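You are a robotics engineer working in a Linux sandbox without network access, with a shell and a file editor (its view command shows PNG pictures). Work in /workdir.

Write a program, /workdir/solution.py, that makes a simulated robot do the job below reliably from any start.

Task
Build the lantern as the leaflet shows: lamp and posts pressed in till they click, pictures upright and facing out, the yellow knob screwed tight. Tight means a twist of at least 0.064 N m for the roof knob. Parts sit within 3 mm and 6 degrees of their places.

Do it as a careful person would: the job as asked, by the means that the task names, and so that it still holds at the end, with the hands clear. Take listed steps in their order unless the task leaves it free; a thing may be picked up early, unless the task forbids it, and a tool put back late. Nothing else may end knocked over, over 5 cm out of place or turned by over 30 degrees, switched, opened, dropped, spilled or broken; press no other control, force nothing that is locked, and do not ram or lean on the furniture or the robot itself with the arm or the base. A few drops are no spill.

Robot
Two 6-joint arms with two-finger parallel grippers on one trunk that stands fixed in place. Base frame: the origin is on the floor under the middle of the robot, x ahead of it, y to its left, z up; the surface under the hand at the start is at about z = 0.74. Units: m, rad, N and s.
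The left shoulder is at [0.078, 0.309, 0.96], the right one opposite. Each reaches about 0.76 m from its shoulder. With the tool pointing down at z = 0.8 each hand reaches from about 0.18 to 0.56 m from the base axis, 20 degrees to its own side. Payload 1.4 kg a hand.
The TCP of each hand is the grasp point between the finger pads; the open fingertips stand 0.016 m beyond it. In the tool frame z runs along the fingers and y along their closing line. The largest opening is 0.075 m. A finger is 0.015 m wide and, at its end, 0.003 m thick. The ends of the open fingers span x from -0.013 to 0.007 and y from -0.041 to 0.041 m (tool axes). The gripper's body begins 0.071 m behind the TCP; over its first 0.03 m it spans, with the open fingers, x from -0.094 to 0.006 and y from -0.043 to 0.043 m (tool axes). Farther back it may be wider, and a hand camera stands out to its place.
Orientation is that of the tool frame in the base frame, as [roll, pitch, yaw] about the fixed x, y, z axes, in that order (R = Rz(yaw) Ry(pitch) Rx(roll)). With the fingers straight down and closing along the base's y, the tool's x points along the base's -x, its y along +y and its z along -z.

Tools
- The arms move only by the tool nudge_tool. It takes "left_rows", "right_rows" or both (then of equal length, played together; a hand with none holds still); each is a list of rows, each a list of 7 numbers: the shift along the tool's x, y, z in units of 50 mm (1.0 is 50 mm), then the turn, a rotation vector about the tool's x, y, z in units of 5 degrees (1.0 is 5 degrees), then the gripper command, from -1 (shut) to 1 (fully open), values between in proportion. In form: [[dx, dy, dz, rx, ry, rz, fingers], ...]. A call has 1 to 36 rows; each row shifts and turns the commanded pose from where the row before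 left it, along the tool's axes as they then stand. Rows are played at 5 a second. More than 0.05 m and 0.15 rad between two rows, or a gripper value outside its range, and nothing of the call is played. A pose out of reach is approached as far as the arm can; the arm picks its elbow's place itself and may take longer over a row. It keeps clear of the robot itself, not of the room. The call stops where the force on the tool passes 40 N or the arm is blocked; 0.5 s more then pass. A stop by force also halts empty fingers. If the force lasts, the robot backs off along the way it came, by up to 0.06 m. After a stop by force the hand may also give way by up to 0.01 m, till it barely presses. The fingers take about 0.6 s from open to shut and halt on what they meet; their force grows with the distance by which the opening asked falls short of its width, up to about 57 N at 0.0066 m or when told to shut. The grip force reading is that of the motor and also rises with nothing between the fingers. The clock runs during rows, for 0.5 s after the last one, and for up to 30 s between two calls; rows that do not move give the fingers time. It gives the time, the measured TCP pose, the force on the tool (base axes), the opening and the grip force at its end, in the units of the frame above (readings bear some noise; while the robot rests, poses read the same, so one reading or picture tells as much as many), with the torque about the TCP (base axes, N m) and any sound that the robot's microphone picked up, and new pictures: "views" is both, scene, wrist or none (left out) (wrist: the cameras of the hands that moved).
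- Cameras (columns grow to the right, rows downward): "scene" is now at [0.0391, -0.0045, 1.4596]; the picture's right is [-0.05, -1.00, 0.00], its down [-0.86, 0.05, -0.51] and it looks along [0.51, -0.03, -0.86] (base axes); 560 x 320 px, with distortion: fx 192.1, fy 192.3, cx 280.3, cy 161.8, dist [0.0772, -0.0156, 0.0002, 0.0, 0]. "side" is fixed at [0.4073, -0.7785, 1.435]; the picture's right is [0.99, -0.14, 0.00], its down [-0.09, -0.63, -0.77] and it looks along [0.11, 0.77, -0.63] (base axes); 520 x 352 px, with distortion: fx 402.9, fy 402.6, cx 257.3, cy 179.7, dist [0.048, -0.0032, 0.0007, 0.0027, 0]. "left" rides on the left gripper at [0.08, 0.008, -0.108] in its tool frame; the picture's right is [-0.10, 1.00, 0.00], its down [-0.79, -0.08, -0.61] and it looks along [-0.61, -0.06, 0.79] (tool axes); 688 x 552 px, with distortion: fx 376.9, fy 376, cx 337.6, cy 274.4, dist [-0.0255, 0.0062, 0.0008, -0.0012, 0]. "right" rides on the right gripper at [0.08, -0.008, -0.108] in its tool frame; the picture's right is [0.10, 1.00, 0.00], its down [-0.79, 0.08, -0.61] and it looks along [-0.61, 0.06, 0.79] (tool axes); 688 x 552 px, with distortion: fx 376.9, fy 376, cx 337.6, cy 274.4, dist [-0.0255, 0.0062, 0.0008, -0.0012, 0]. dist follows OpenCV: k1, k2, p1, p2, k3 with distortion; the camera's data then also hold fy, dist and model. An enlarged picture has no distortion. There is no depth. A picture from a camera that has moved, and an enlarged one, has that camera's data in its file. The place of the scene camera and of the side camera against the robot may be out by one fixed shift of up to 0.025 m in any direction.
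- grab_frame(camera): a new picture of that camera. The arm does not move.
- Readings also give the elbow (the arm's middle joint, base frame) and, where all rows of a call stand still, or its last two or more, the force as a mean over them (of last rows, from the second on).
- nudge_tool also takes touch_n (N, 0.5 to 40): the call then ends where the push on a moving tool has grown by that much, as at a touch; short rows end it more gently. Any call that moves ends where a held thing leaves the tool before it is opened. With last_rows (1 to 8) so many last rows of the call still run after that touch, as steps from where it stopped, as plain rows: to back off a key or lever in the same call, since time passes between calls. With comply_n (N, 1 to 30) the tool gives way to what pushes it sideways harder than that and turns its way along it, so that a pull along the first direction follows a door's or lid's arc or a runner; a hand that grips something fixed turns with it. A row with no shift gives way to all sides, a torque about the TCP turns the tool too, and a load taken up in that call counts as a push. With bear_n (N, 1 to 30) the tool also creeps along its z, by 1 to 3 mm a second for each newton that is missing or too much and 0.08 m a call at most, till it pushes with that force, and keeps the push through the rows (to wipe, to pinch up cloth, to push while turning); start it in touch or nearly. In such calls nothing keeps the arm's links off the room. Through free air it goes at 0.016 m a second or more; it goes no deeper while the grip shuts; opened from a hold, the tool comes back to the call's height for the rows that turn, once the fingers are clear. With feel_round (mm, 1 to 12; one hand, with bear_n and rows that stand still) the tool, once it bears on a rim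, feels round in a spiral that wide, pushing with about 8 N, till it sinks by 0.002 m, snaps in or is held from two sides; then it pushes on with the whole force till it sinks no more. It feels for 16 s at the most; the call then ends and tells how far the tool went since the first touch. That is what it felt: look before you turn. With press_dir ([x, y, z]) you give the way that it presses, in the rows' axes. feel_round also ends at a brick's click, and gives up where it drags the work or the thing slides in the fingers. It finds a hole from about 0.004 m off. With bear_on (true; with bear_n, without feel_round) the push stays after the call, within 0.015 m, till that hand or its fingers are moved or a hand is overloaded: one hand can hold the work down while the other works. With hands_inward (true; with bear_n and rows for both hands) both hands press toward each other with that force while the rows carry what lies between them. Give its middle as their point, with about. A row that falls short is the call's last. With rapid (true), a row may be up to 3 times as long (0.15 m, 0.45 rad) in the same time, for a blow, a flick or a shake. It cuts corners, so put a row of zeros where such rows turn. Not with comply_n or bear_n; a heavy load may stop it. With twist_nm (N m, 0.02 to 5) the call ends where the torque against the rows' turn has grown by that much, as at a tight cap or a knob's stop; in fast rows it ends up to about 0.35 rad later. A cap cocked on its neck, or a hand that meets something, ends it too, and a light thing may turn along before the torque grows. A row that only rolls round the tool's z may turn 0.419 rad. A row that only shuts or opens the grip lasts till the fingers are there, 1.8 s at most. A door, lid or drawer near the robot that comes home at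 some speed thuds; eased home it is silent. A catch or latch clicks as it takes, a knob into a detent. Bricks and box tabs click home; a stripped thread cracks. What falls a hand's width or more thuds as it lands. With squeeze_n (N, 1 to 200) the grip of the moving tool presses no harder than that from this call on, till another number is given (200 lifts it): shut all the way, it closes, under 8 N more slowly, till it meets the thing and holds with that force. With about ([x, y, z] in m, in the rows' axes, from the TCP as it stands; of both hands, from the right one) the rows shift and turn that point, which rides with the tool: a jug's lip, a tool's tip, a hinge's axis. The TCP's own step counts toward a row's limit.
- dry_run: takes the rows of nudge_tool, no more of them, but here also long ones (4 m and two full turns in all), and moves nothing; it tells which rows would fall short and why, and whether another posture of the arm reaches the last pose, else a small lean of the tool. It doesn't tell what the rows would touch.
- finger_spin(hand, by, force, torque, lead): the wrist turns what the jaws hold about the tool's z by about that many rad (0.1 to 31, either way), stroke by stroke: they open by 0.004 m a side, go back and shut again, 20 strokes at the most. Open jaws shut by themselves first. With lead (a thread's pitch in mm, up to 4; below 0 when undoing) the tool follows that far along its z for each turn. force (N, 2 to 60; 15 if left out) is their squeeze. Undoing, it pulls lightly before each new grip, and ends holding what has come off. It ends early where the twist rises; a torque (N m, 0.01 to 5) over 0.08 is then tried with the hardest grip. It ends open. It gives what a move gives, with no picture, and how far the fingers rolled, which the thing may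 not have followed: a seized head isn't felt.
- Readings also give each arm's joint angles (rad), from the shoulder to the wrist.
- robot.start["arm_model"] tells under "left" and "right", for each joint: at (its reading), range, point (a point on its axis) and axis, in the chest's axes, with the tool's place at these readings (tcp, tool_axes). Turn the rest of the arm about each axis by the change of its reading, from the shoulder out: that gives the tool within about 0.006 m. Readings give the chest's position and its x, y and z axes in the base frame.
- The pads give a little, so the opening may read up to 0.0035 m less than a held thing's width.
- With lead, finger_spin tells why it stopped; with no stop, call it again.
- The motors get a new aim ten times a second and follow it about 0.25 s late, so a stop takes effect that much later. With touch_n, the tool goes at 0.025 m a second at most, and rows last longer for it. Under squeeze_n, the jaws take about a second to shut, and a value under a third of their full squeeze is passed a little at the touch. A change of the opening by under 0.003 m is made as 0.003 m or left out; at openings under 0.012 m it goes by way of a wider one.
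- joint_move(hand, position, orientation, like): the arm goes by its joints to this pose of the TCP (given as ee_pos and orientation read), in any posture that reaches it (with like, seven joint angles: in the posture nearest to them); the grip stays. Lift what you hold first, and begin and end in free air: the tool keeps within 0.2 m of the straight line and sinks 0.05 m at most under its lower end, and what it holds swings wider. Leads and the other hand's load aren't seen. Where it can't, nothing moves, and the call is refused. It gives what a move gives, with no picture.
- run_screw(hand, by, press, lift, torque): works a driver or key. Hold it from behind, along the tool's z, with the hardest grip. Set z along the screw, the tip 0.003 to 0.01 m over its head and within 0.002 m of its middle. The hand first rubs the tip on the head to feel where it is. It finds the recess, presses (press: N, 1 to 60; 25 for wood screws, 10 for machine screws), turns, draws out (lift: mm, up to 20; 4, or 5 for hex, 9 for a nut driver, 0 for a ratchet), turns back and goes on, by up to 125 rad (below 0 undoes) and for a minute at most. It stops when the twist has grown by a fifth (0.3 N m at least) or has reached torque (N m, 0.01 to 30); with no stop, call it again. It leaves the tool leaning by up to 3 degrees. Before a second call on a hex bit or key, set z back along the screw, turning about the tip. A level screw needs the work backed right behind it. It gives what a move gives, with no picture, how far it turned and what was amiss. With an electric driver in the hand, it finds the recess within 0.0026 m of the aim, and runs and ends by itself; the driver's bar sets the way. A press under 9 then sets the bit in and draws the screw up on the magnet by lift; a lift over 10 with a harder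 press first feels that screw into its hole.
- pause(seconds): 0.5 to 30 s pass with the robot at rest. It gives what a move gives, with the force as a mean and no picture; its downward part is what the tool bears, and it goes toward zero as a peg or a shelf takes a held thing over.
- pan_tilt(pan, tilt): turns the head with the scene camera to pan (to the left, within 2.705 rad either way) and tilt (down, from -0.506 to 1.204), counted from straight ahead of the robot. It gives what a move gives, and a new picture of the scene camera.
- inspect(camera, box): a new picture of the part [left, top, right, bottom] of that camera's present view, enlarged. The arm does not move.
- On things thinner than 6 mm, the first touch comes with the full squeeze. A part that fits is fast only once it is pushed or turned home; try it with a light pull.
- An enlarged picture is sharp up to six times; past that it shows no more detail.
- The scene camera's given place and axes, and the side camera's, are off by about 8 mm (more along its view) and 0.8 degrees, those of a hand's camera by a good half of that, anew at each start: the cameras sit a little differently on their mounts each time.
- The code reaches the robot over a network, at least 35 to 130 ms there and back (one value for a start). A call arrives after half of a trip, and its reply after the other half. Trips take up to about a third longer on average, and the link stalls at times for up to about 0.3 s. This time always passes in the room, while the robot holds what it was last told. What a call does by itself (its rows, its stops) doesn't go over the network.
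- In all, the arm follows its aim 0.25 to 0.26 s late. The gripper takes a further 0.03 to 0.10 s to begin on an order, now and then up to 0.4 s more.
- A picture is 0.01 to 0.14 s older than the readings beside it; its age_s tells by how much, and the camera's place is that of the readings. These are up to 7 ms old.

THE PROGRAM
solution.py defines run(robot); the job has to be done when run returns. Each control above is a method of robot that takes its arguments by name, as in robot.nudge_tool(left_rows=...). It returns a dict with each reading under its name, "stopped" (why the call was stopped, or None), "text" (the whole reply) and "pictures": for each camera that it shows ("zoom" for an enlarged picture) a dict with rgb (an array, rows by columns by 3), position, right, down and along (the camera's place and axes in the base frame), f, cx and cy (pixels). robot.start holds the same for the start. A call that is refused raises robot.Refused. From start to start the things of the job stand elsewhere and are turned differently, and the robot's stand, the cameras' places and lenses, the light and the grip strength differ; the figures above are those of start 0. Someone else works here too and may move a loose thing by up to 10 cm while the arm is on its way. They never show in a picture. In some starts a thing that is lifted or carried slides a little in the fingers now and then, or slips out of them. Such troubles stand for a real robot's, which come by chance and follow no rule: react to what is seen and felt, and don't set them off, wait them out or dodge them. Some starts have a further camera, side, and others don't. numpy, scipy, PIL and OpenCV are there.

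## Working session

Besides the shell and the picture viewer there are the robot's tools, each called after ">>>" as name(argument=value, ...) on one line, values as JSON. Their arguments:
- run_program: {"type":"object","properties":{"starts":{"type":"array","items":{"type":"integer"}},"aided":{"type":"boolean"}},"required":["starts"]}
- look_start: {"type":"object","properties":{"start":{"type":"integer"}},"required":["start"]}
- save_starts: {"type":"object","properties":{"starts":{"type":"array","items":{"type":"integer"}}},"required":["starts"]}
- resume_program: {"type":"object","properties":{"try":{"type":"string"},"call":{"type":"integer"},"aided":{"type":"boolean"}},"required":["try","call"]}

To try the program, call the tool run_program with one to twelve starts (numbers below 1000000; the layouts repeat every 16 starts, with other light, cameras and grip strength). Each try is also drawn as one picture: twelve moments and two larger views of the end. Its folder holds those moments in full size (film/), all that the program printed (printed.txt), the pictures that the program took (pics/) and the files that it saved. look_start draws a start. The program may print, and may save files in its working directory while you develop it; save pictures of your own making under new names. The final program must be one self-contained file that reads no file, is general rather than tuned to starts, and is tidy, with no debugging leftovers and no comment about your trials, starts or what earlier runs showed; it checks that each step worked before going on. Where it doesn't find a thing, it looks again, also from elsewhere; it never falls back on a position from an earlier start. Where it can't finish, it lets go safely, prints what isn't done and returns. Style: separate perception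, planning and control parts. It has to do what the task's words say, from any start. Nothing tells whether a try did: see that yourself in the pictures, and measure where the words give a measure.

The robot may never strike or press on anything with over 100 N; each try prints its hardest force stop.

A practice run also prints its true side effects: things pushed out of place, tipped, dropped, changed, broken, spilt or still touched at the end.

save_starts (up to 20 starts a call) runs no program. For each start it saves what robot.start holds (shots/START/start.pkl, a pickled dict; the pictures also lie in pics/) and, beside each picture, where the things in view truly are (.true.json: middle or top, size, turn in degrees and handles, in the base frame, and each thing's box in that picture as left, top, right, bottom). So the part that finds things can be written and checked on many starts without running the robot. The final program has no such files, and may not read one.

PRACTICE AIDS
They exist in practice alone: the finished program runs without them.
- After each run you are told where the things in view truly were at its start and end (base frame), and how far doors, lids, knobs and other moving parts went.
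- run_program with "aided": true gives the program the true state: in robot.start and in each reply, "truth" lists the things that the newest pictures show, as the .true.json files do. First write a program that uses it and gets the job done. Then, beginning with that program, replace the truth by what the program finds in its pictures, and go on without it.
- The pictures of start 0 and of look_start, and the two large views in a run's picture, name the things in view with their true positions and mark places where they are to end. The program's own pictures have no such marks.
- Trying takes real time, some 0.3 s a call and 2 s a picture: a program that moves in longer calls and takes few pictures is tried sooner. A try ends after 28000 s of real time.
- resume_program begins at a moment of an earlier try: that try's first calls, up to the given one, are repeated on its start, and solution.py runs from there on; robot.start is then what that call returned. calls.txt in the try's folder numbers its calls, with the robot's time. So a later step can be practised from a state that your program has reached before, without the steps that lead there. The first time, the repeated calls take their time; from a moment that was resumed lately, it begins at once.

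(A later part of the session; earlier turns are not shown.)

>>> run_program(starts=[3], aided=true)

```text
start 3: the program ran to its end; ended at 0 s after 4 calls; force stops 0; side effects: none; picture: runs/002_start3/film.png
truly, at the start (base frame, m): lantern base middle [0.367, 0.247, 0.753], turned -93.0 degrees; picture panel middle [0.45, -0.28, 0.789], turned -90.0 degrees; picture panel middle [0.51, -0.28, 0.789], turned -90.0 degrees; picture panel middle [0.45, -0.39, 0.789], turned -90.0 degrees; picture panel middle [0.51, -0.39, 0.789], turned -90.0 degrees; lantern roof middle [0.32, -0.219, 0.772], turned -103.0 degrees; corner post middle [0.48, 0.195, 0.798], turned -90.0 degrees; corner post middle [0.48, 0.145, 0.798], turned -90.0 degrees; corner post middle [0.48, 0.095, 0.798], turned -90.0 degrees; corner post middle [0.48, 0.045, 0.798], turned -90.0 degrees; candle lamp middle [0.498, -0.096, 0.758], turned -29.0 degrees; roof knob middle [0.573, 0.2, 0.752], turned 122.0 degrees
truly, at the end (base frame, m): lantern base middle [0.367, 0.247, 0.753], turned -93.0 degrees; picture panel middle [0.45, -0.28, 0.789], turned -90.0 degrees; picture panel middle [0.51, -0.28, 0.789], turned -90.0 degrees; picture panel middle [0.45, -0.39, 0.789], turned -90.0 degrees; picture panel middle [0.51, -0.39, 0.789], turned -90.0 degrees; lantern roof middle [0.32, -0.219, 0.772], turned -103.0 degrees; corner post middle [0.48, 0.195, 0.798], turned -90.0 degrees; corner post middle [0.48, 0.145, 0.798], turned -90.0 degrees; corner post middle [0.48, 0.095, 0.798], turned -90.0 degrees; corner post middle [0.48, 0.045, 0.798], turned -90.0 degrees; candle lamp middle [0.498, -0.096, 0.758], turned -29.0 degrees; roof knob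 middle [0.573, 0.2, 0.752], turned 122.0 degrees
'yaw': -90.0, 'tilt': 0, 'foot_top_z': [0.744, 0.834]}, {'name': 'picture panel', 'centre': [0.51, -0.39, 0.789], 'size': [0.075, 0.003, 0.09], 'yaw': -90.0, 'tilt': 0, 'foot_top_z': [0.744, 0.834]}, {'name': 'lantern roof', 'centre': [0.32, -0.219, 0.772], 'size': [0.132, 0.132, 0.065], 'yaw': -103.0, 'tilt': 0, 'foot_top_z': [0.74, 0.805]}, {'name': 'corner post', 'centre': [0.48, 0.195, 0.798], 'size': [0.016, 0.016, 0.104], 'yaw': -90.0, 'tilt': 0, 'foot_top_z': [0.746, 0.85]}, {'name': 'corner post', 'centre': [0.48, 0.145, 0.798], 'size': [0.016, 0.016, 0.104], 'yaw': -90.0, 'tilt': 0, 'foot_top_z': [0.746, 0.85]}, {'name': 'corner post', 'centre': [0.48, 0.095, 0.798], 'size': [0.016, 0.016, 0.104], 'yaw': -90.0, 'tilt': 0, 'foot_top_z': [0.746, 0.85]}, {'name': 'corner post', 'centre': [0.48, 0.045, 0.798], 'size': [0.016, 0.016, 0.104], 'yaw': -90.0, 'tilt': 0, 'foot_top_z': [0.746, 0.85]}, {'name': 'candle lamp', 'centre': [0.498, -0.096, 0.758], 'size': [0.036, 0.038, 0.051], 'yaw': -29.0, 'tilt': 90, 'foot_top_z': [0.74, 0.776]}, {'name': 'roof knob', 'centre': [0.573, 0.2, 0.752], 'size': [0.025, 0.026, 0.034], 'yaw': 122.0, 'tilt': 90, 'foot_top_z': [0.74, 0.765]}]
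['Refused', 'start']
{'position': array([ 0.0363, -0.0205,  1.4593]), 'right': array([-0.2412, -0.9705,  0.    ]), 'down': array([-0.838 ,  0.2083, -0.5043]), 'along': array([ 0.4895, -0.1217, -0.8635]), 'f': 1393.9, 'cx': 509.0, 'cy': 784.1, 'age_s': 0.04} (318, 560, 3) 6.59 times; it has an f, cx and cy of its own
{'position': array([ 0.0363, -0.0205,  1.4593]), 'right': array([-0.2412, -0.9705,  0.    ]), 'down': array([-0.838 ,  0.2083, -0.5043]), 'along': array([ 0.4895, -0.1217, -0.8635]), 'f': 1398.4, 'cx': 151.3, 'cy': 786.6, 'age_s': 0.027} (318, 560, 3) 6.61 times; it has an f, cx and cy of its own
{'position': array([ 0.0363, -0.0205,  1.4593]), 'right': array([-0.2412, -0.9705,  0.    ]), 'down': array([-0.838 ,  0.2083, -0.5043]), 'along': array([ 0.4895, -0.1217, -0.8635]), 'f': 1363.0, 'cx': 505.4, 'cy': 521.0, 'age_s': 0.037} (318, 560, 3) 6.45 times; it has an f, cx and cy of its own
{'position': array([ 0.0363, -0.0205,  1.4593]), 'right': array([-0.2412, -0.9705,  0.    ]), 'down': array([-0.838 ,  0.2083, -0.5043]), 'along': array([ 0.4895, -0.1217, -0.8635]), 'f': 1365.2, 'cx': 153.6, 'cy': 521.8, 'age_s': 0.047} (318, 560, 3) 6.46 times; it has an f, cx and cy of its own
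['stopped', 'text', '6.46 times; it has an f, cx and cy of its own', 'truth', 'pictures']
```

```bash
cd /workdir; ls -R runs/002_start3; cat runs/002_start3/calls.txt; head -c 1500 runs/002_start3/printed.txt; python3 -c "
from PIL import Image
import glob
fs=sorted(glob.glob('runs/002_start3/pics/*zoom*.png'))
W=Image.new('RGB',(1120,636))
for i,f in enumerate(fs): W.paste(Image.open(f),((i%2)*560,(i//2)*318))
W=W.resize((1680,954),Image.LANCZOS)
W.save('pics/leaf.png')
"
```

```text
runs/002_start3:
calls.txt
film
film.png
pics
printed.txt
solution.py

runs/002_start3/film:
00_0s.png
01_0s.png
02_0s.png
03_0s.png
04_0s.png
05_0s.png
06_0s.png
07_0s.png
08_0s.png
09_0s.png
10_0s.png
11_0s.png

runs/002_start3/pics:
000_left.json
000_left.png
000_right.json
000_right.png
000_scene.json
000_scene.png
000_side.json
000_side.png
001_zoom.json
001_zoom.png
002_zoom.json
002_zoom.png
003_zoom.json
003_zoom.png
004_zoom.json
004_zoom.png
1 0.1 s inspect
2 0.2 s inspect
3 0.3 s inspect
4 0.4 s inspect
[{'name': 'lantern base', 'centre': [0.367, 0.247, 0.753], 'size': [0.122, 0.122, 0.026], 'yaw': -93.0, 'tilt': 0, 'foot_top_z': [0.74, 0.766]}, {'name': 'picture panel', 'centre': [0.45, -0.28, 0.789], 'size': [0.075, 0.003, 0.09], 'yaw': -90.0, 'tilt': 0, 'foot_top_z': [0.744, 0.834]}, {'name': 'picture panel', 'centre': [0.51, -0.28, 0.789], 'size': [0.075, 0.003, 0.09], 'yaw': -90.0, 'tilt': 0, 'foot_top_z': [0.744, 0.834]}, {'name': 'picture panel', 'centre': [0.45, -0.39, 0.789], 'size': [0.075, 0.003, 0.09], 'yaw': -90.0, 'tilt': 0, 'foot_top_z': [0.744, 0.834]}, {'name': 'picture panel', 'centre': [0.51, -0.39, 0.789], 'size': [0.075, 0.003, 0.09], 'yaw': -90.0, 'tilt': 0, 'foot_top_z': [0.744, 0.834]}, {'name': 'lantern roof', 'centre': [0.32, -0.219, 0.772], 'size': [0.132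, 0.132, 0.065], 'yaw': -103.0, 'tilt': 0, 'foot_top_z': [0.74, 0.805]}, {'name': 'corner post', 'centre': [0.48, 0.195, 0.798], 'size': [0.016, 0.016, 0.104], 'yaw': -90.0, 'tilt': 0, 'foot_top_z': [0.746, 0.85]}, {'name': 'corner post', 'centre': [0.48, 0.145, 0.798], 'size': [0.016, 0.016, 0.104], 'yaw': -90.0, 'tilt': 0, 'foot_top_z': [0.746, 0.85]}, {'name': 'corner post', 'centre': [0.48, 0.095, 0.798], 'size': [0.016, 0.016, 0.104], 'yaw': -90.0, 'tilt': 0, 'foot_top_z': [0.746, 0.85]}, {'name': 'corner post', 'centre': [0.48, 0.045, 0.798], 'size': [0.016, 0.016, 0.104], 'yaw': -90.0, 'tilt': 0, 'foot_top_z': [0.746, 0.85]}, {'name': 'candle lamp', 'centre': [0.498, -0.096, 0.758], 'size': 
```

View /workdir/pics/leaf.png

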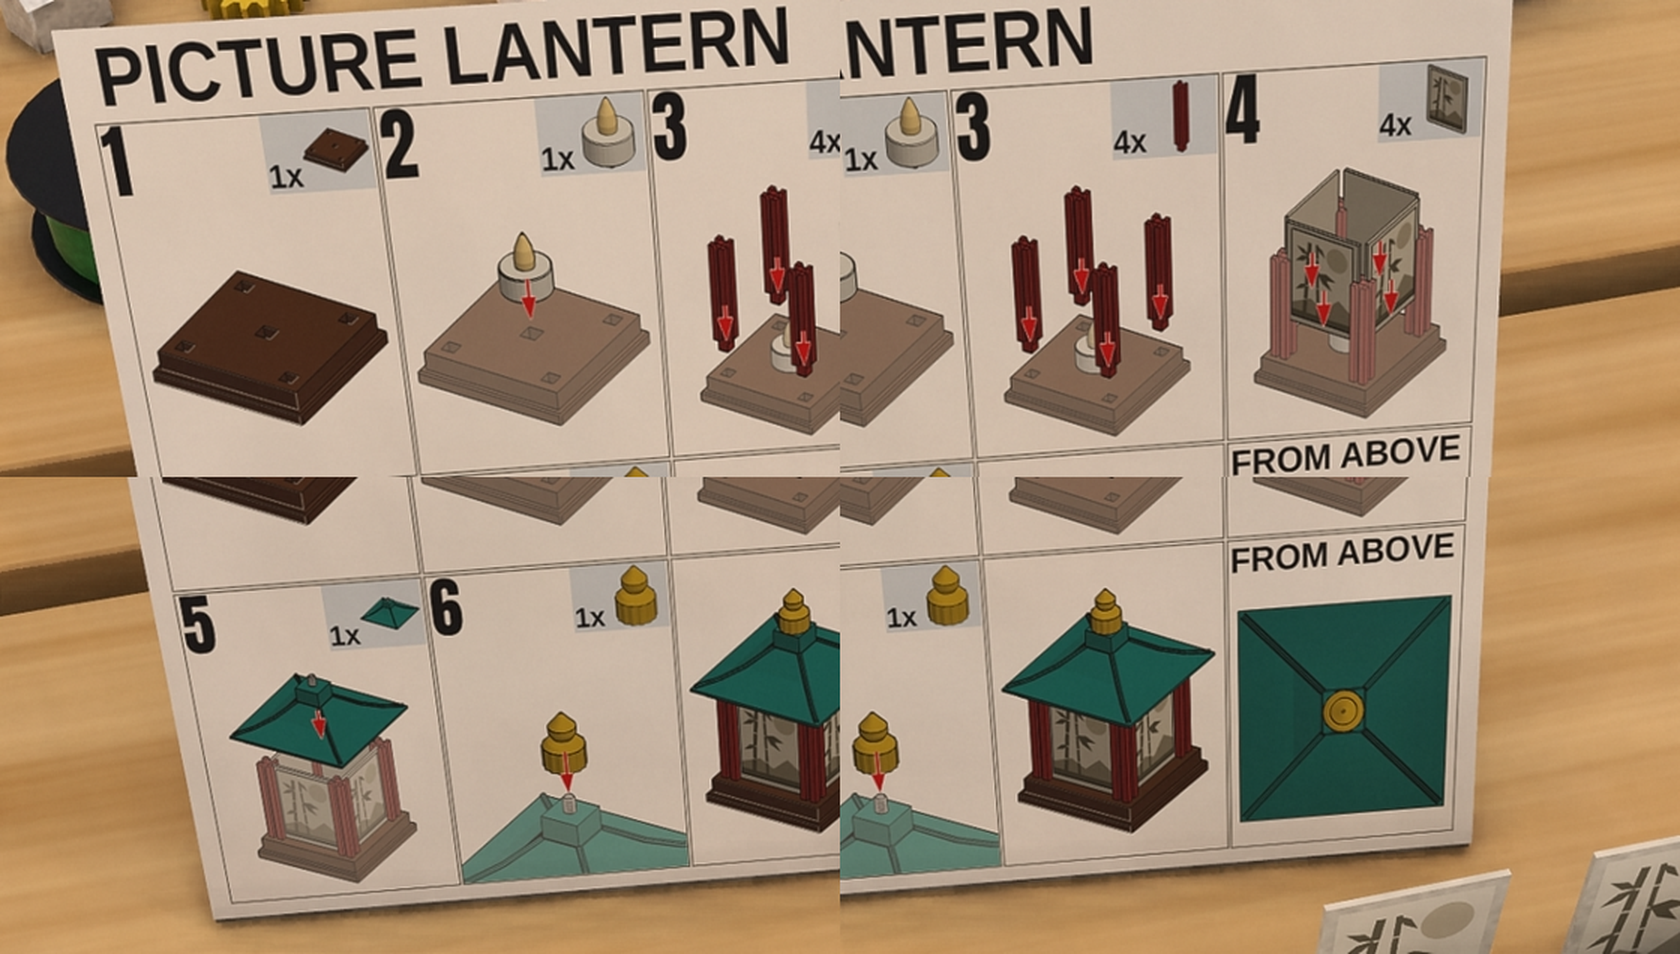

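```bash
cd /workdir; cat > solution.py <<'EOF'
import numpy as np, cv2
def proj(p, X):
    R=np.array([p['right'],p['down'],p['along']]); c=R@(np.array(X)-p['position'])
    x,y=c[0]/c[2],c[1]/c[2]; k=p['dist']; r2=x*x+y*y; s=1+k[0]*r2+k[1]*r2*r2
    return np.array([p['f']*x*s+p['cx'],p['fy']*y*s+p['cy']]), c[2]
def run(robot):
    P=robot.start['pictures']
    for cam,X,rad in [('left',(0.374,0.146,0.758),.04),('left',(0.43,0.06,0.75),.045),('left',(0.53,0.07,0.82),.05),('left',(0.608,0.269,0.752),.03),
        ('right',(0.356,-0.31,0.772),.09),('right',(0.5,-0.39,0.79),.07),
        ('side',(0.39,-0.094,0.753),.08),('side',(0.356,-0.31,0.772),.08),('side',(0.53,-0.335,0.79),.1),('side',(0.53,0.1,0.8),.09),('side',(0.4,0.1,0.75),.07),
        ('scene',(0.53,0.12,0.8),.09),('scene',(0.53,-0.335,0.79),.09),('scene',(0.39,-0.094,0.753),.09),('scene',(0.4,0.1,0.75),.08)]:
        uv,d=proj(P[cam],X); r=rad/d*P[cam]['f']
        print(cam,X,robot.inspect(camera=cam, box=[int(uv[0]-r),int(uv[1]-r),int(uv[0]+r),int(uv[1]+r)])['text'])
EOF
cat > mont.py <<'EOF'
import sys
from PIL import Image, ImageDraw
def mont(fs,out,cols=3,w=None):
    ims=[Image.open(f).convert('RGB') for f in fs]
    W=w or max(i.width for i in ims)
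    ims=[i.resize((W,int(i.height*W/i.width)),Image.LANCZOS) for i in ims]
    H=max(i.height for i in ims)
    M=Image.new('RGB',(cols*W,((len(ims)+cols-1)//cols)*H))
    for k,(i,f) in enumerate(zip(ims,fs)):
        ImageDraw.Draw(i).text((3,3),f.split('/')[-1],fill=(255,0,255))
        M.paste(i,((k%cols)*W,(k//cols)*H))
    M.save(out)
if __name__=='__main__':
    mont(sys.argv[3:],'/workdir/pics/m.png',int(sys.argv[1]),int(sys.argv[2]) or None)
EOF
```

```text
(no output)
```

>>> run_program(starts=[0])

```text
start 0: the program crashed; ended at 0 s after 2 calls; force stops 0; side effects: none; picture: runs/003_start0/film.png
truly, at the start (base frame, m): lantern base middle [0.39, -0.094, 0.753], turned 53.0 degrees; picture panel middle [0.5, -0.28, 0.789], turned -90.0 degrees; picture panel middle [0.56, -0.28, 0.789], turned -90.0 degrees; picture panel middle [0.5, -0.39, 0.789], turned -90.0 degrees; picture panel middle [0.56, -0.39, 0.789], turned -90.0 degrees; lantern roof middle [0.356, -0.31, 0.772], turned -94.0 degrees; corner post middle [0.53, 0.195, 0.798], turned -90.0 degrees; corner post middle [0.53, 0.145, 0.798], turned -90.0 degrees; corner post middle [0.53, 0.095, 0.798], turned -90.0 degrees; corner post middle [0.53, 0.045, 0.798], turned -90.0 degrees; candle lamp middle [0.374, 0.146, 0.758], turned -130.0 degrees; roof knob middle [0.608, 0.269, 0.752], turned 148.0 degrees
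truly, at the end (base frame, m): lantern base middle [0.39, -0.094, 0.753], turned 53.0 degrees; picture panel middle [0.5, -0.28, 0.789], turned -90.0 degrees; picture panel middle [0.56, -0.28, 0.789], turned -90.0 degrees; picture panel middle [0.5, -0.39, 0.789], turned -90.0 degrees; picture panel middle [0.56, -0.39, 0.789], turned -90.0 degrees; lantern roof middle [0.356, -0.31, 0.772], turned -94.0 degrees; corner post middle [0.53, 0.195, 0.798], turned -90.0 degrees; corner post middle [0.53, 0.145, 0.798], turned -90.0 degrees; corner post middle [0.53, 0.095, 0.798], turned -90.0 degrees; corner post middle [0.53, 0.045, 0.798], turned -90.0 degrees; candle lamp middle [0.374, 0.146, 0.758], turned -130.0 degrees; roof knob middle [0.608, 0.269, 0.752], turned 148.0 degrees
left (0.374, 0.146, 0.758) 6.98 times; it has an f, cx and cy of its own
Traceback (most recent call last):
  File "solution.py", line 13, in run
    print(cam,X,robot.inspect(camera=cam, box=[int(uv[0]-r),int(uv[1]-r),int(uv[0]+r),int(uv[1]+r)])['text'])
                ~~~~~~~~~~~~~^^^^^^^^^^^^^^^^^^^^^^^^^^^^^^^^^^^^^^^^^^^^^^^^^^^^^^^^^^^^^^^^^^^^^^^
Refused: -3 is not a number from 0 to 688
```

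```bash
cd /workdir; python3 - <<'EOF'
s=open('solution.py').read()
s=s.replace("box=[int(uv[0]-r),int(uv[1]-r),int(uv[0]+r),int(uv[1]+r)]","box=[max(0,int(uv[0]-r)),max(0,int(uv[1]-r)),min(P[cam]['rgb'].shape[1],int(uv[0]+r)),min(P[cam]['rgb'].shape[0],int(uv[1]+r))]")
open('solution.py','w').write(s)
EOF
```

```text
(no output)
```

>>> run_program(starts=[0], aided=true)

```text
start 0: the program ran to its end; ended at 2 s after 15 calls; force stops 0; side effects: none; picture: runs/004_start0/film.png
truly, at the start (base frame, m): lantern base middle [0.39, -0.094, 0.753], turned 53.0 degrees; picture panel middle [0.5, -0.28, 0.789], turned -90.0 degrees; picture panel middle [0.56, -0.28, 0.789], turned -90.0 degrees; picture panel middle [0.5, -0.39, 0.789], turned -90.0 degrees; picture panel middle [0.56, -0.39, 0.789], turned -90.0 degrees; lantern roof middle [0.356, -0.31, 0.772], turned -94.0 degrees; corner post middle [0.53, 0.195, 0.798], turned -90.0 degrees; corner post middle [0.53, 0.145, 0.798], turned -90.0 degrees; corner post middle [0.53, 0.095, 0.798], turned -90.0 degrees; corner post middle [0.53, 0.045, 0.798], turned -90.0 degrees; candle lamp middle [0.374, 0.146, 0.758], turned -130.0 degrees; roof knob middle [0.608, 0.269, 0.752], turned 148.0 degrees
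truly, at the end (base frame, m): lantern base middle [0.39, -0.094, 0.753], turned 53.0 degrees; picture panel middle [0.5, -0.28, 0.789], turned -90.0 degrees; picture panel middle [0.56, -0.28, 0.789], turned -90.0 degrees; picture panel middle [0.5, -0.39, 0.789], turned -90.0 degrees; picture panel middle [0.56, -0.39, 0.789], turned -90.0 degrees; lantern roof middle [0.356, -0.31, 0.772], turned -94.0 degrees; corner post middle [0.53, 0.195, 0.798], turned -90.0 degrees; corner post middle [0.53, 0.145, 0.798], turned -90.0 degrees; corner post middle [0.53, 0.095, 0.798], turned -90.0 degrees; corner post middle [0.53, 0.045, 0.798], turned -90.0 degrees; candle lamp middle [0.374, 0.146, 0.758], turned -130.0 degrees; roof knob middle [0.608, 0.269, 0.752], turned 148.0 degrees
left (0.374, 0.146, 0.758) 6.98 times; it has an f, cx and cy of its own
left (0.43, 0.06, 0.75) 6.99 times; it has an f, cx and cy of its own
left (0.53, 0.07, 0.82) 6.31 times; it has an f, cx and cy of its own
left (0.608, 0.269, 0.752) 12.64 times; it has an f, cx and cy of its own
right (0.356, -0.31, 0.772) 2.91 times; it has an f, cx and cy of its own
right (0.5, -0.39, 0.79) 4.48 times; it has an f, cx and cy of its own
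side (0.39, -0.094, 0.753) 5.27 times; it has an f, cx and cy of its own
side (0.356, -0.31, 0.772) 4.30 times; it has an f, cx and cy of its own
side (0.53, -0.335, 0.79) 3.36 times; it has an f, cx and cy of its own
side (0.53, 0.1, 0.8) 5.34 times; it has an f, cx and cy of its own
side (0.4, 0.1, 0.75) 6.92 times; it has an f, cx and cy of its own
scene (0.53, 0.12, 0.8) 7.62 times; it has an f, cx and cy of its own
scene (0.53, -0.335, 0.79) 7.84 times; it has an f, cx and cy of its own
scene (0.39, -0.094, 0.753) 7.24 times; it has an f, cx and cy of its own
scene (0.4, 0.1, 0.75) 8.18 times; it has an f, cx and cy of its own
```

```bash
cd /workdir; python3 mont.py 3 600 $(ls runs/004*/pics/*zoom.png | head -6)
```

```text
(no output)
```

View /workdir/pics/m.png

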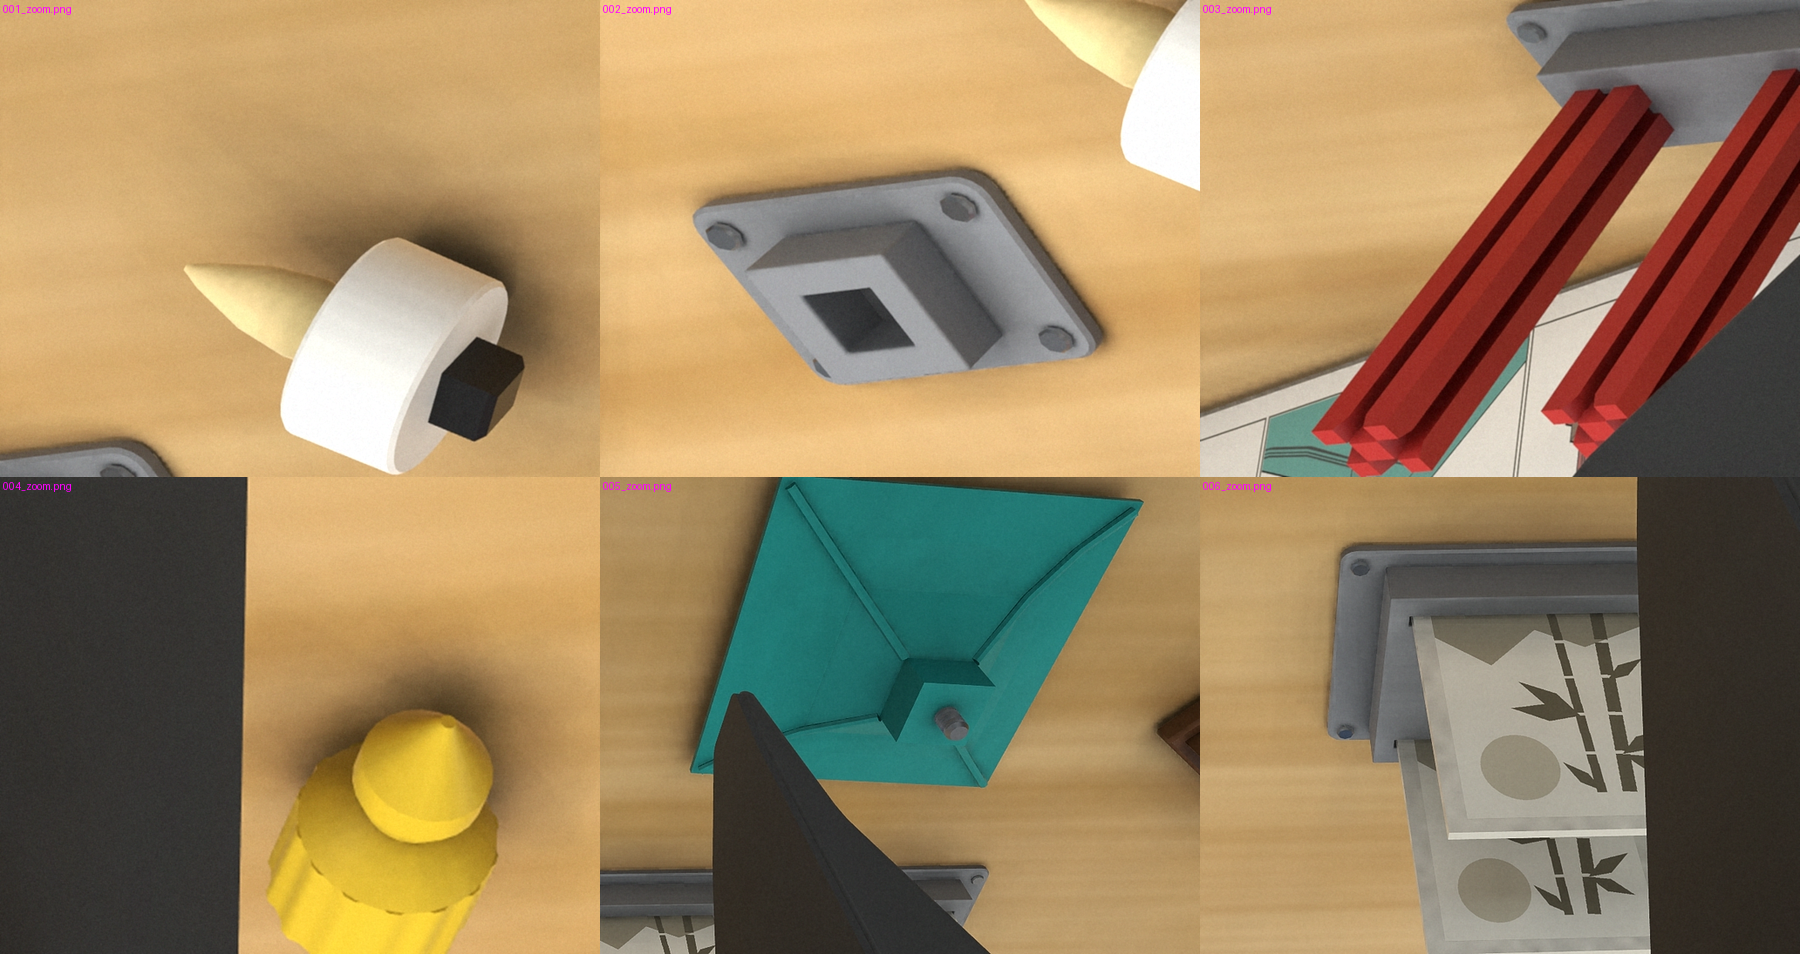

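```bash
cd /workdir; python3 mont.py 3 600 $(ls runs/004*/pics/*zoom.png | tail -9)
```

```text
(no output)
```

View /workdir/pics/m.png

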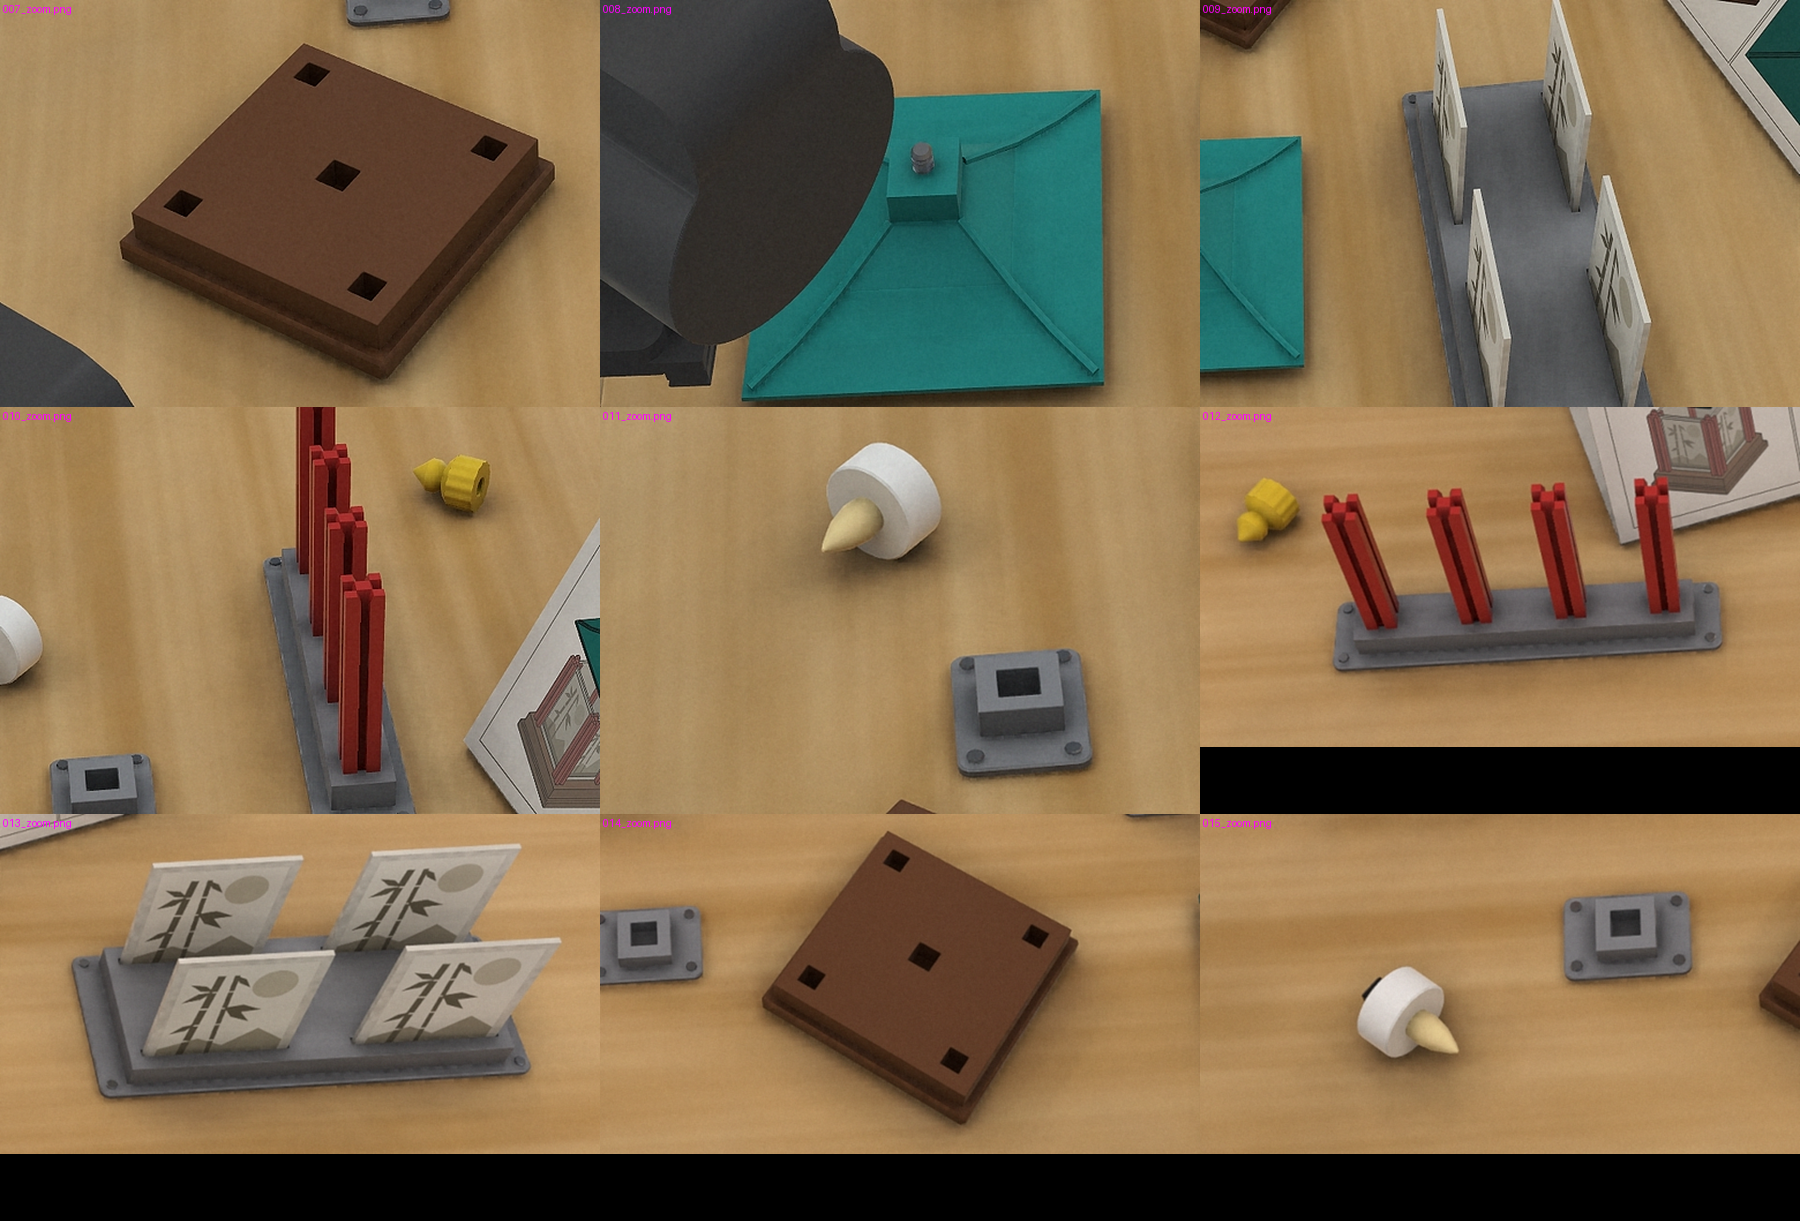

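```bash
mkdir -p /workdir/src /workdir/exp; cd /workdir; cat > src/a_geom.py <<'EOF'
import numpy as np
import cv2
from scipy.spatial.transform import Rotation

EX, EY, EZ = np.eye(3)
DEG = np.pi / 180
MM = 1e-3


# ---------------------------------------------------------------- geometry

def unit(v):
    v = np.asarray(v, float)
    return v / np.maximum(np.linalg.norm(v, axis=-1, keepdims=True), 1e-12)


def norm(v):
    return float(np.linalg.norm(v))


def wrap(angle, period=2 * np.pi):
    return (angle + period / 2) % period - period / 2


def rot(vector):
    return cv2.Rodrigues(np.asarray(vector, float))[0]


def rotvec(R):
    return Rotation.from_matrix(R[:3, :3]).as_rotvec()


def pose(p=(0, 0, 0), R=None):
    T = np.eye(4)
    T[:3, 3] = p
    if R is not None:
        T[:3, :3] = R[:3, :3]
    return T


def turn(vector):
    return pose(R=rot(vector))


def inv(T):
    return pose(-T[:3, :3].T @ T[:3, 3], T[:3, :3].T)


def apply(T, points):
    return np.asarray(points, float) @ T[:3, :3].T + T[:3, 3]


def twist(T):
    """Shift and rotation vector of a pose, as six numbers."""
    return np.r_[T[:3, 3], rotvec(T)]


def untwist(x):
    return pose(x[:3], rot(x[3:]))


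def blend(A, B, s):
    return A @ untwist(s * twist(inv(A) @ B))


def yaw_of(T):
    return float(np.arctan2(T[1, 0], T[0, 0]))


def tilt_of(T):
    return float(np.arccos(np.clip(T[2, 2], -1, 1)))
EOF
cat > exp/kin0.py <<'EOF'
class Chain:
    def __init__(self, model, chest):
        k=[0,1,3,4,5,6]
        self.at=np.array(model['at'])[k]; self.range=np.array(model['range'])[k]
        self.point=np.array(model['point'])[k]+chest; self.axis=unit(np.array(model['axis'])[k])
        R=np.array(model['tool_axes']).T; u,s,vt=np.linalg.svd(R)
        self.T0=pose(np.array(model['tcp'])+chest,u@vt)
    def fk(self,q,jac=False):
        T=np.eye(4); P=[];A=[]
        for i in range(6):
            P.append(apply(T,self.point[i]));A.append(T[:3,:3]@self.axis[i])
            R=rot(self.axis[i]*(q[i]-self.at[i])); T=T@pose(self.point[i]-R@self.point[i],R)
        T=T@self.T0
        if jac:
            P=np.array(P);A=np.array(A)
            return T,np.vstack([np.cross(A,T[:3,3]-P).T,A.T])
        return T
    def ik(self,T,q):
        q=np.array(q,float)
        for _ in range(30):
            F,J=self.fk(q,True)
            e=np.r_[T[:3,3]-F[:3,3],rotvec(T[:3,:3]@F[:3,:3].T)]
            if norm(e)<1e-7: break
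            d=np.linalg.solve(J.T@J+1e-6*np.eye(6),J.T@e); q+=d*min(1,0.4/abs(d).max())
        return q
def read_pose(r,side):
    return pose(r[side+'_ee_pos'],Rotation.from_euler('xyz',r[side+'_orientation']).as_matrix())
def read_q(r,side):
    return np.array(r[side+'_joint angles'])[[0,1,3,4,5,6]]
DOWN=np.diag([-1.,1,-1])
def tool(p,yaw=0,tilt=0):
    return pose(p,rot(EZ*yaw*DEG)@rot(-EY*tilt*DEG)@DOWN)
def rows_between(A,B,g,step=0.045,ang=0.14,n=None):
    x=twist(inv(A)@B)
    n=n or max(1,int(np.ceil(max(norm(x[:3])/step,norm(x[3:])/ang))))
    out=[];P=A
    for i in range(1,n+1):
        Q=blend(A,B,i/n); d=twist(inv(P)@Q); P=Q
        out.append([float(v) for v in np.r_[d[:3]/0.05,d[3:]/(5*DEG),g]])
    return out
EOF
cat > exp/e1.py <<'EOF'
import pickle,time
def run(robot):
    np.set_printoptions(precision=1,suppress=True,linewidth=200)
    s=robot.start; side='right'
    ch=Chain(s['arm_model'][side],np.array(s['chest position']))
    cmd=read_pose(s,side); log=[]
    def go(T,tag='',**k):
        nonlocal cmd
        r=robot.nudge_tool(**{side+'_rows':rows_between(cmd,T,1)},**k); cmd=T
        rec(r,tag); return r
    def rec(r,tag):
        M=read_pose(r,side); q=read_q(r,side)
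        qc=ch.ik(cmd,q); qm=ch.ik(M,q)
        log.append((tag,cmd,{k:v for k,v in r.items() if k!='pictures'}))
        print(tag,r['t'],'dp',(M[:3,3]-cmd[:3,3])*1e3,'dq',(qm-qc)*1e3,'F',r[side+'_contact_force'],r['stopped'])
    t0=time.time()
    T=tool([0.35,-0.08,0.9])
    r=go(T,'go'); print(r['text'])
    for i in range(3): rec(robot.pause(seconds=1),'pause')
    go(T,'zero')
    q0=ch.ik(T,read_q(r,side))
    for sgn in (1,-1,-1,1):
        for i in range(10):
            q0=q0+sgn*0.004
            go(ch.fk(q0),'j%+d'%sgn)
    for p,y,t in [([0.45,-0.3,0.92],0,0),([0.25,-0.3,0.9],0,0),([0.3,-0.1,0.85],60,0),([0.5,-0.2,0.95],-60,0),([0.4,-0.1,0.9],20,40),([0.35,-0.08,0.9],0,0)]:
        go(tool(p,y,t),'far'); rec(robot.pause(seconds=1),'pause')
    print(robot.dry_run(right_rows=[[0,0,1,0,0,0,1]])['text'])
    pickle.dump(log,open('log.pkl','wb'))
    print('real',time.time()-t0)
EOF
cat src/a_geom.py exp/kin0.py exp/e1.py > solution.py
```

```text
(no output)
```

>>> run_program(starts=[0], aided=true)

```text
start 0: the program ran to its end; ended at 65 s after 58 calls; force stops 0; side effects: none; picture: runs/005_start0/film.png
truly, at the start (base frame, m): lantern base middle [0.39, -0.094, 0.753], turned 53.0 degrees; picture panel middle [0.5, -0.28, 0.789], turned -90.0 degrees; picture panel middle [0.56, -0.28, 0.789], turned -90.0 degrees; picture panel middle [0.5, -0.39, 0.789], turned -90.0 degrees; picture panel middle [0.56, -0.39, 0.789], turned -90.0 degrees; lantern roof middle [0.356, -0.31, 0.772], turned -94.0 degrees; corner post middle [0.53, 0.195, 0.798], turned -90.0 degrees; corner post middle [0.53, 0.145, 0.798], turned -90.0 degrees; corner post middle [0.53, 0.095, 0.798], turned -90.0 degrees; corner post middle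 [0.53, 0.045, 0.798], turned -90.0 degrees; candle lamp middle [0.374, 0.146, 0.758], turned -130.0 degrees; roof knob middle [0.608, 0.269, 0.752], turned 148.0 degrees
truly, at the end (base frame, m): lantern base middle [0.39, -0.094, 0.753], turned 53.0 degrees; picture panel middle [0.5, -0.28, 0.789], turned -90.0 degrees; picture panel middle [0.56, -0.28, 0.789], turned -90.0 degrees; picture panel middle [0.5, -0.39, 0.789], turned -90.0 degrees; picture panel middle [0.56, -0.39, 0.789], turned -90.0 degrees; lantern roof middle [0.356, -0.31, 0.772], turned -94.0 degrees; corner post middle [0.53, 0.195, 0.798], turned -90.0 degrees; corner post middle [0.53, 0.145, 0.798], turned -90.0 degrees; corner post middle [0.53, 0.095, 0.798], turned -90.0 degrees; corner post middle [0.53, 0.045, 0.798], turned -90.0 degrees; candle lamp middle [0.374, 0.146, 0.758], turned -130.0 degrees; roof knob middle [0.608, 0.269, 0.752], turned 148.0 degrees; leaflet middle [0.73, -0.107, 0.873], turned -74.0 degrees
e
j-1 29.6 dp [-3.3 -2.  -8.1] dq [ 2.7 16.8  8.8  3.1  8.2 10.2] F [-1.8, -0.5, -2.3] None
j-1 30.4 dp [-3.4 -1.8 -8.2] dq [ 3.5 19.8  4.6  6.6  7.4  4.8] F [4.2, 2.5, -1.8] None
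j-1 31.2 dp [-2.1 -2.  -7.7] dq [ 2.2 21.1 -0.1  8.4 10.4  7.3] F [-2.5, -0.1, -2.5] None
j-1 32.0 dp [-2.7 -1.1 -8.2] dq [ 4.4 21.9  0.8  7.2  8.2  4.4] F [-0.9, -0.8, -1.4] None
j-1 32.9 dp [-4.1 -0.3 -8.5] dq [ 8.1 22.1  1.5  9.5  9.4  8.9] F [-0.1, 0.9, -2.2] None
j+1 33.7 dp [-1.6  0.4 -6. ] dq [ 5.3 18.3 -3.   4.9  5.9  4.1] F [3.2, 1.5, -0.7] None
j+1 34.5 dp [ 0.3  1.1 -3.8] dq [ 2.8 13.7 -5.2 -0.2  1.9  0.4] F [5.0, 3.7, 0.8] None
j+1 35.3 dp [ 1.   1.1 -1.9] dq [ 0.9  7.8 -4.2 -3.2 -1.1 -3.4] F [7.0, 3.7, 1.0] None
j+1 36.2 dp [ 1.   0.9 -0.3] dq [-1.5  5.2 -6.2  0.8 -4.7 -0.3] F [2.4, 1.0, -0.2] None
j+1 37.1 dp [1.1 0.6 0.5] dq [-4.1  0.6 -2.1 -3.2 -9.9 -3.9] F [1.9, 0.8, 0.8] None
j+1 37.9 dp [1.9 0.8 2.2] dq [ -5.   -2.7  -4.5  -2.9 -10.8  -6.7] F [2.7, 0.4, 0.0] None
j+1 38.7 dp [2.6 1.9 4.2] dq [-2.8 -5.4 -9.3 -1.5 -8.9 -6.6] F [3.1, 0.0, 0.7] None
j+1 39.5 dp [0.6 1.1 3.6] dq [ -3.8  -9.3  -0.4  -2.  -12.5  -2.2] F [-0.4, -1.5, 0.3] None
j+1 40.4 dp [2.3 2.  5.5] dq [ -3.5 -13.8  -2.9  -6.  -11.1  -4.2] F [0.7, 0.4, 1.5] None
j+1 41.2 dp [2.7 2.7 5.9] dq [ -4.4 -13.   -5.7  -5.9 -15.8  -6. ] F [-0.5, -1.8, 1.5] None
far 43.0 dp [-3.1  4.5  1.1] dq [  7.  -33.4  47.2 -30.9  -8.4   8.6] F [-8.4, 1.1, -1.7] None
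pause 44.6 dp [-3.1  3.9  1.8] dq [  6.4 -31.3  41.4 -25.1  -6.5   8. ] F [-6.9, 1.2, -1.7] None
far 46.2 dp [-3.2  3.6  0.4] dq [10.7 -2.   2.3 10.7 -6.7 11.1] F [6.7, 1.1, 1.8] None
pause 47.8 dp [-3.4  3.6  0.4] dq [10.7 -2.8  3.  10.8 -6.7 11.1] F [4.7, 1.6, 0.6] None
far 50.2 dp [-1.8  0.1  1.1] dq [-1.1 -7.5  5.4  0.2 -7.5  9.5] F [1.2, -0.3, 1.0] None
pause 51.8 dp [-1.8  0.   1. ] dq [-0.4 -6.2  4.3  1.6 -5.9  8.2] F [-2.4, -3.1, 0.5] None
far 55.5 dp [-2.4  2.5  0.1] dq [  6.  -35.9  63.7 -41.   -1.2  -5.6] F [-14.0, -1.1, -4.9] None
pause 57.0 dp [-2.1  2.5  0.2] dq [  5.5 -34.3  60.6 -40.   -2.5  -7.1] F [-8.5, -0.9, -2.5] None
far 59.9 dp [ 2.1 -1.3 -2.1] dq [ -5.   17.5 -19.2  18.8   2.9   5.1] F [4.3, 3.7, 0.3] None
pause 61.5 dp [ 2.1 -1.5 -2.2] dq [ -5.5  17.3 -18.5  18.3   2.6   4.7] F [4.5, 3.3, 0.9] None
far 63.4 dp [-1.2 -1.5  2.6] dq [  3.3 -18.4  15.2  -6.5  10.7  -0.3] F [-9.5, -5.0, -2.3] None
pause 65.0 dp [-1.3 -0.5  2.7] dq [  3.7 -19.4  16.2  -9.4   6.4   0.1] F [-4.9, -2.3, -0.8] None
every row is in reach
real 37.82121467590332
```

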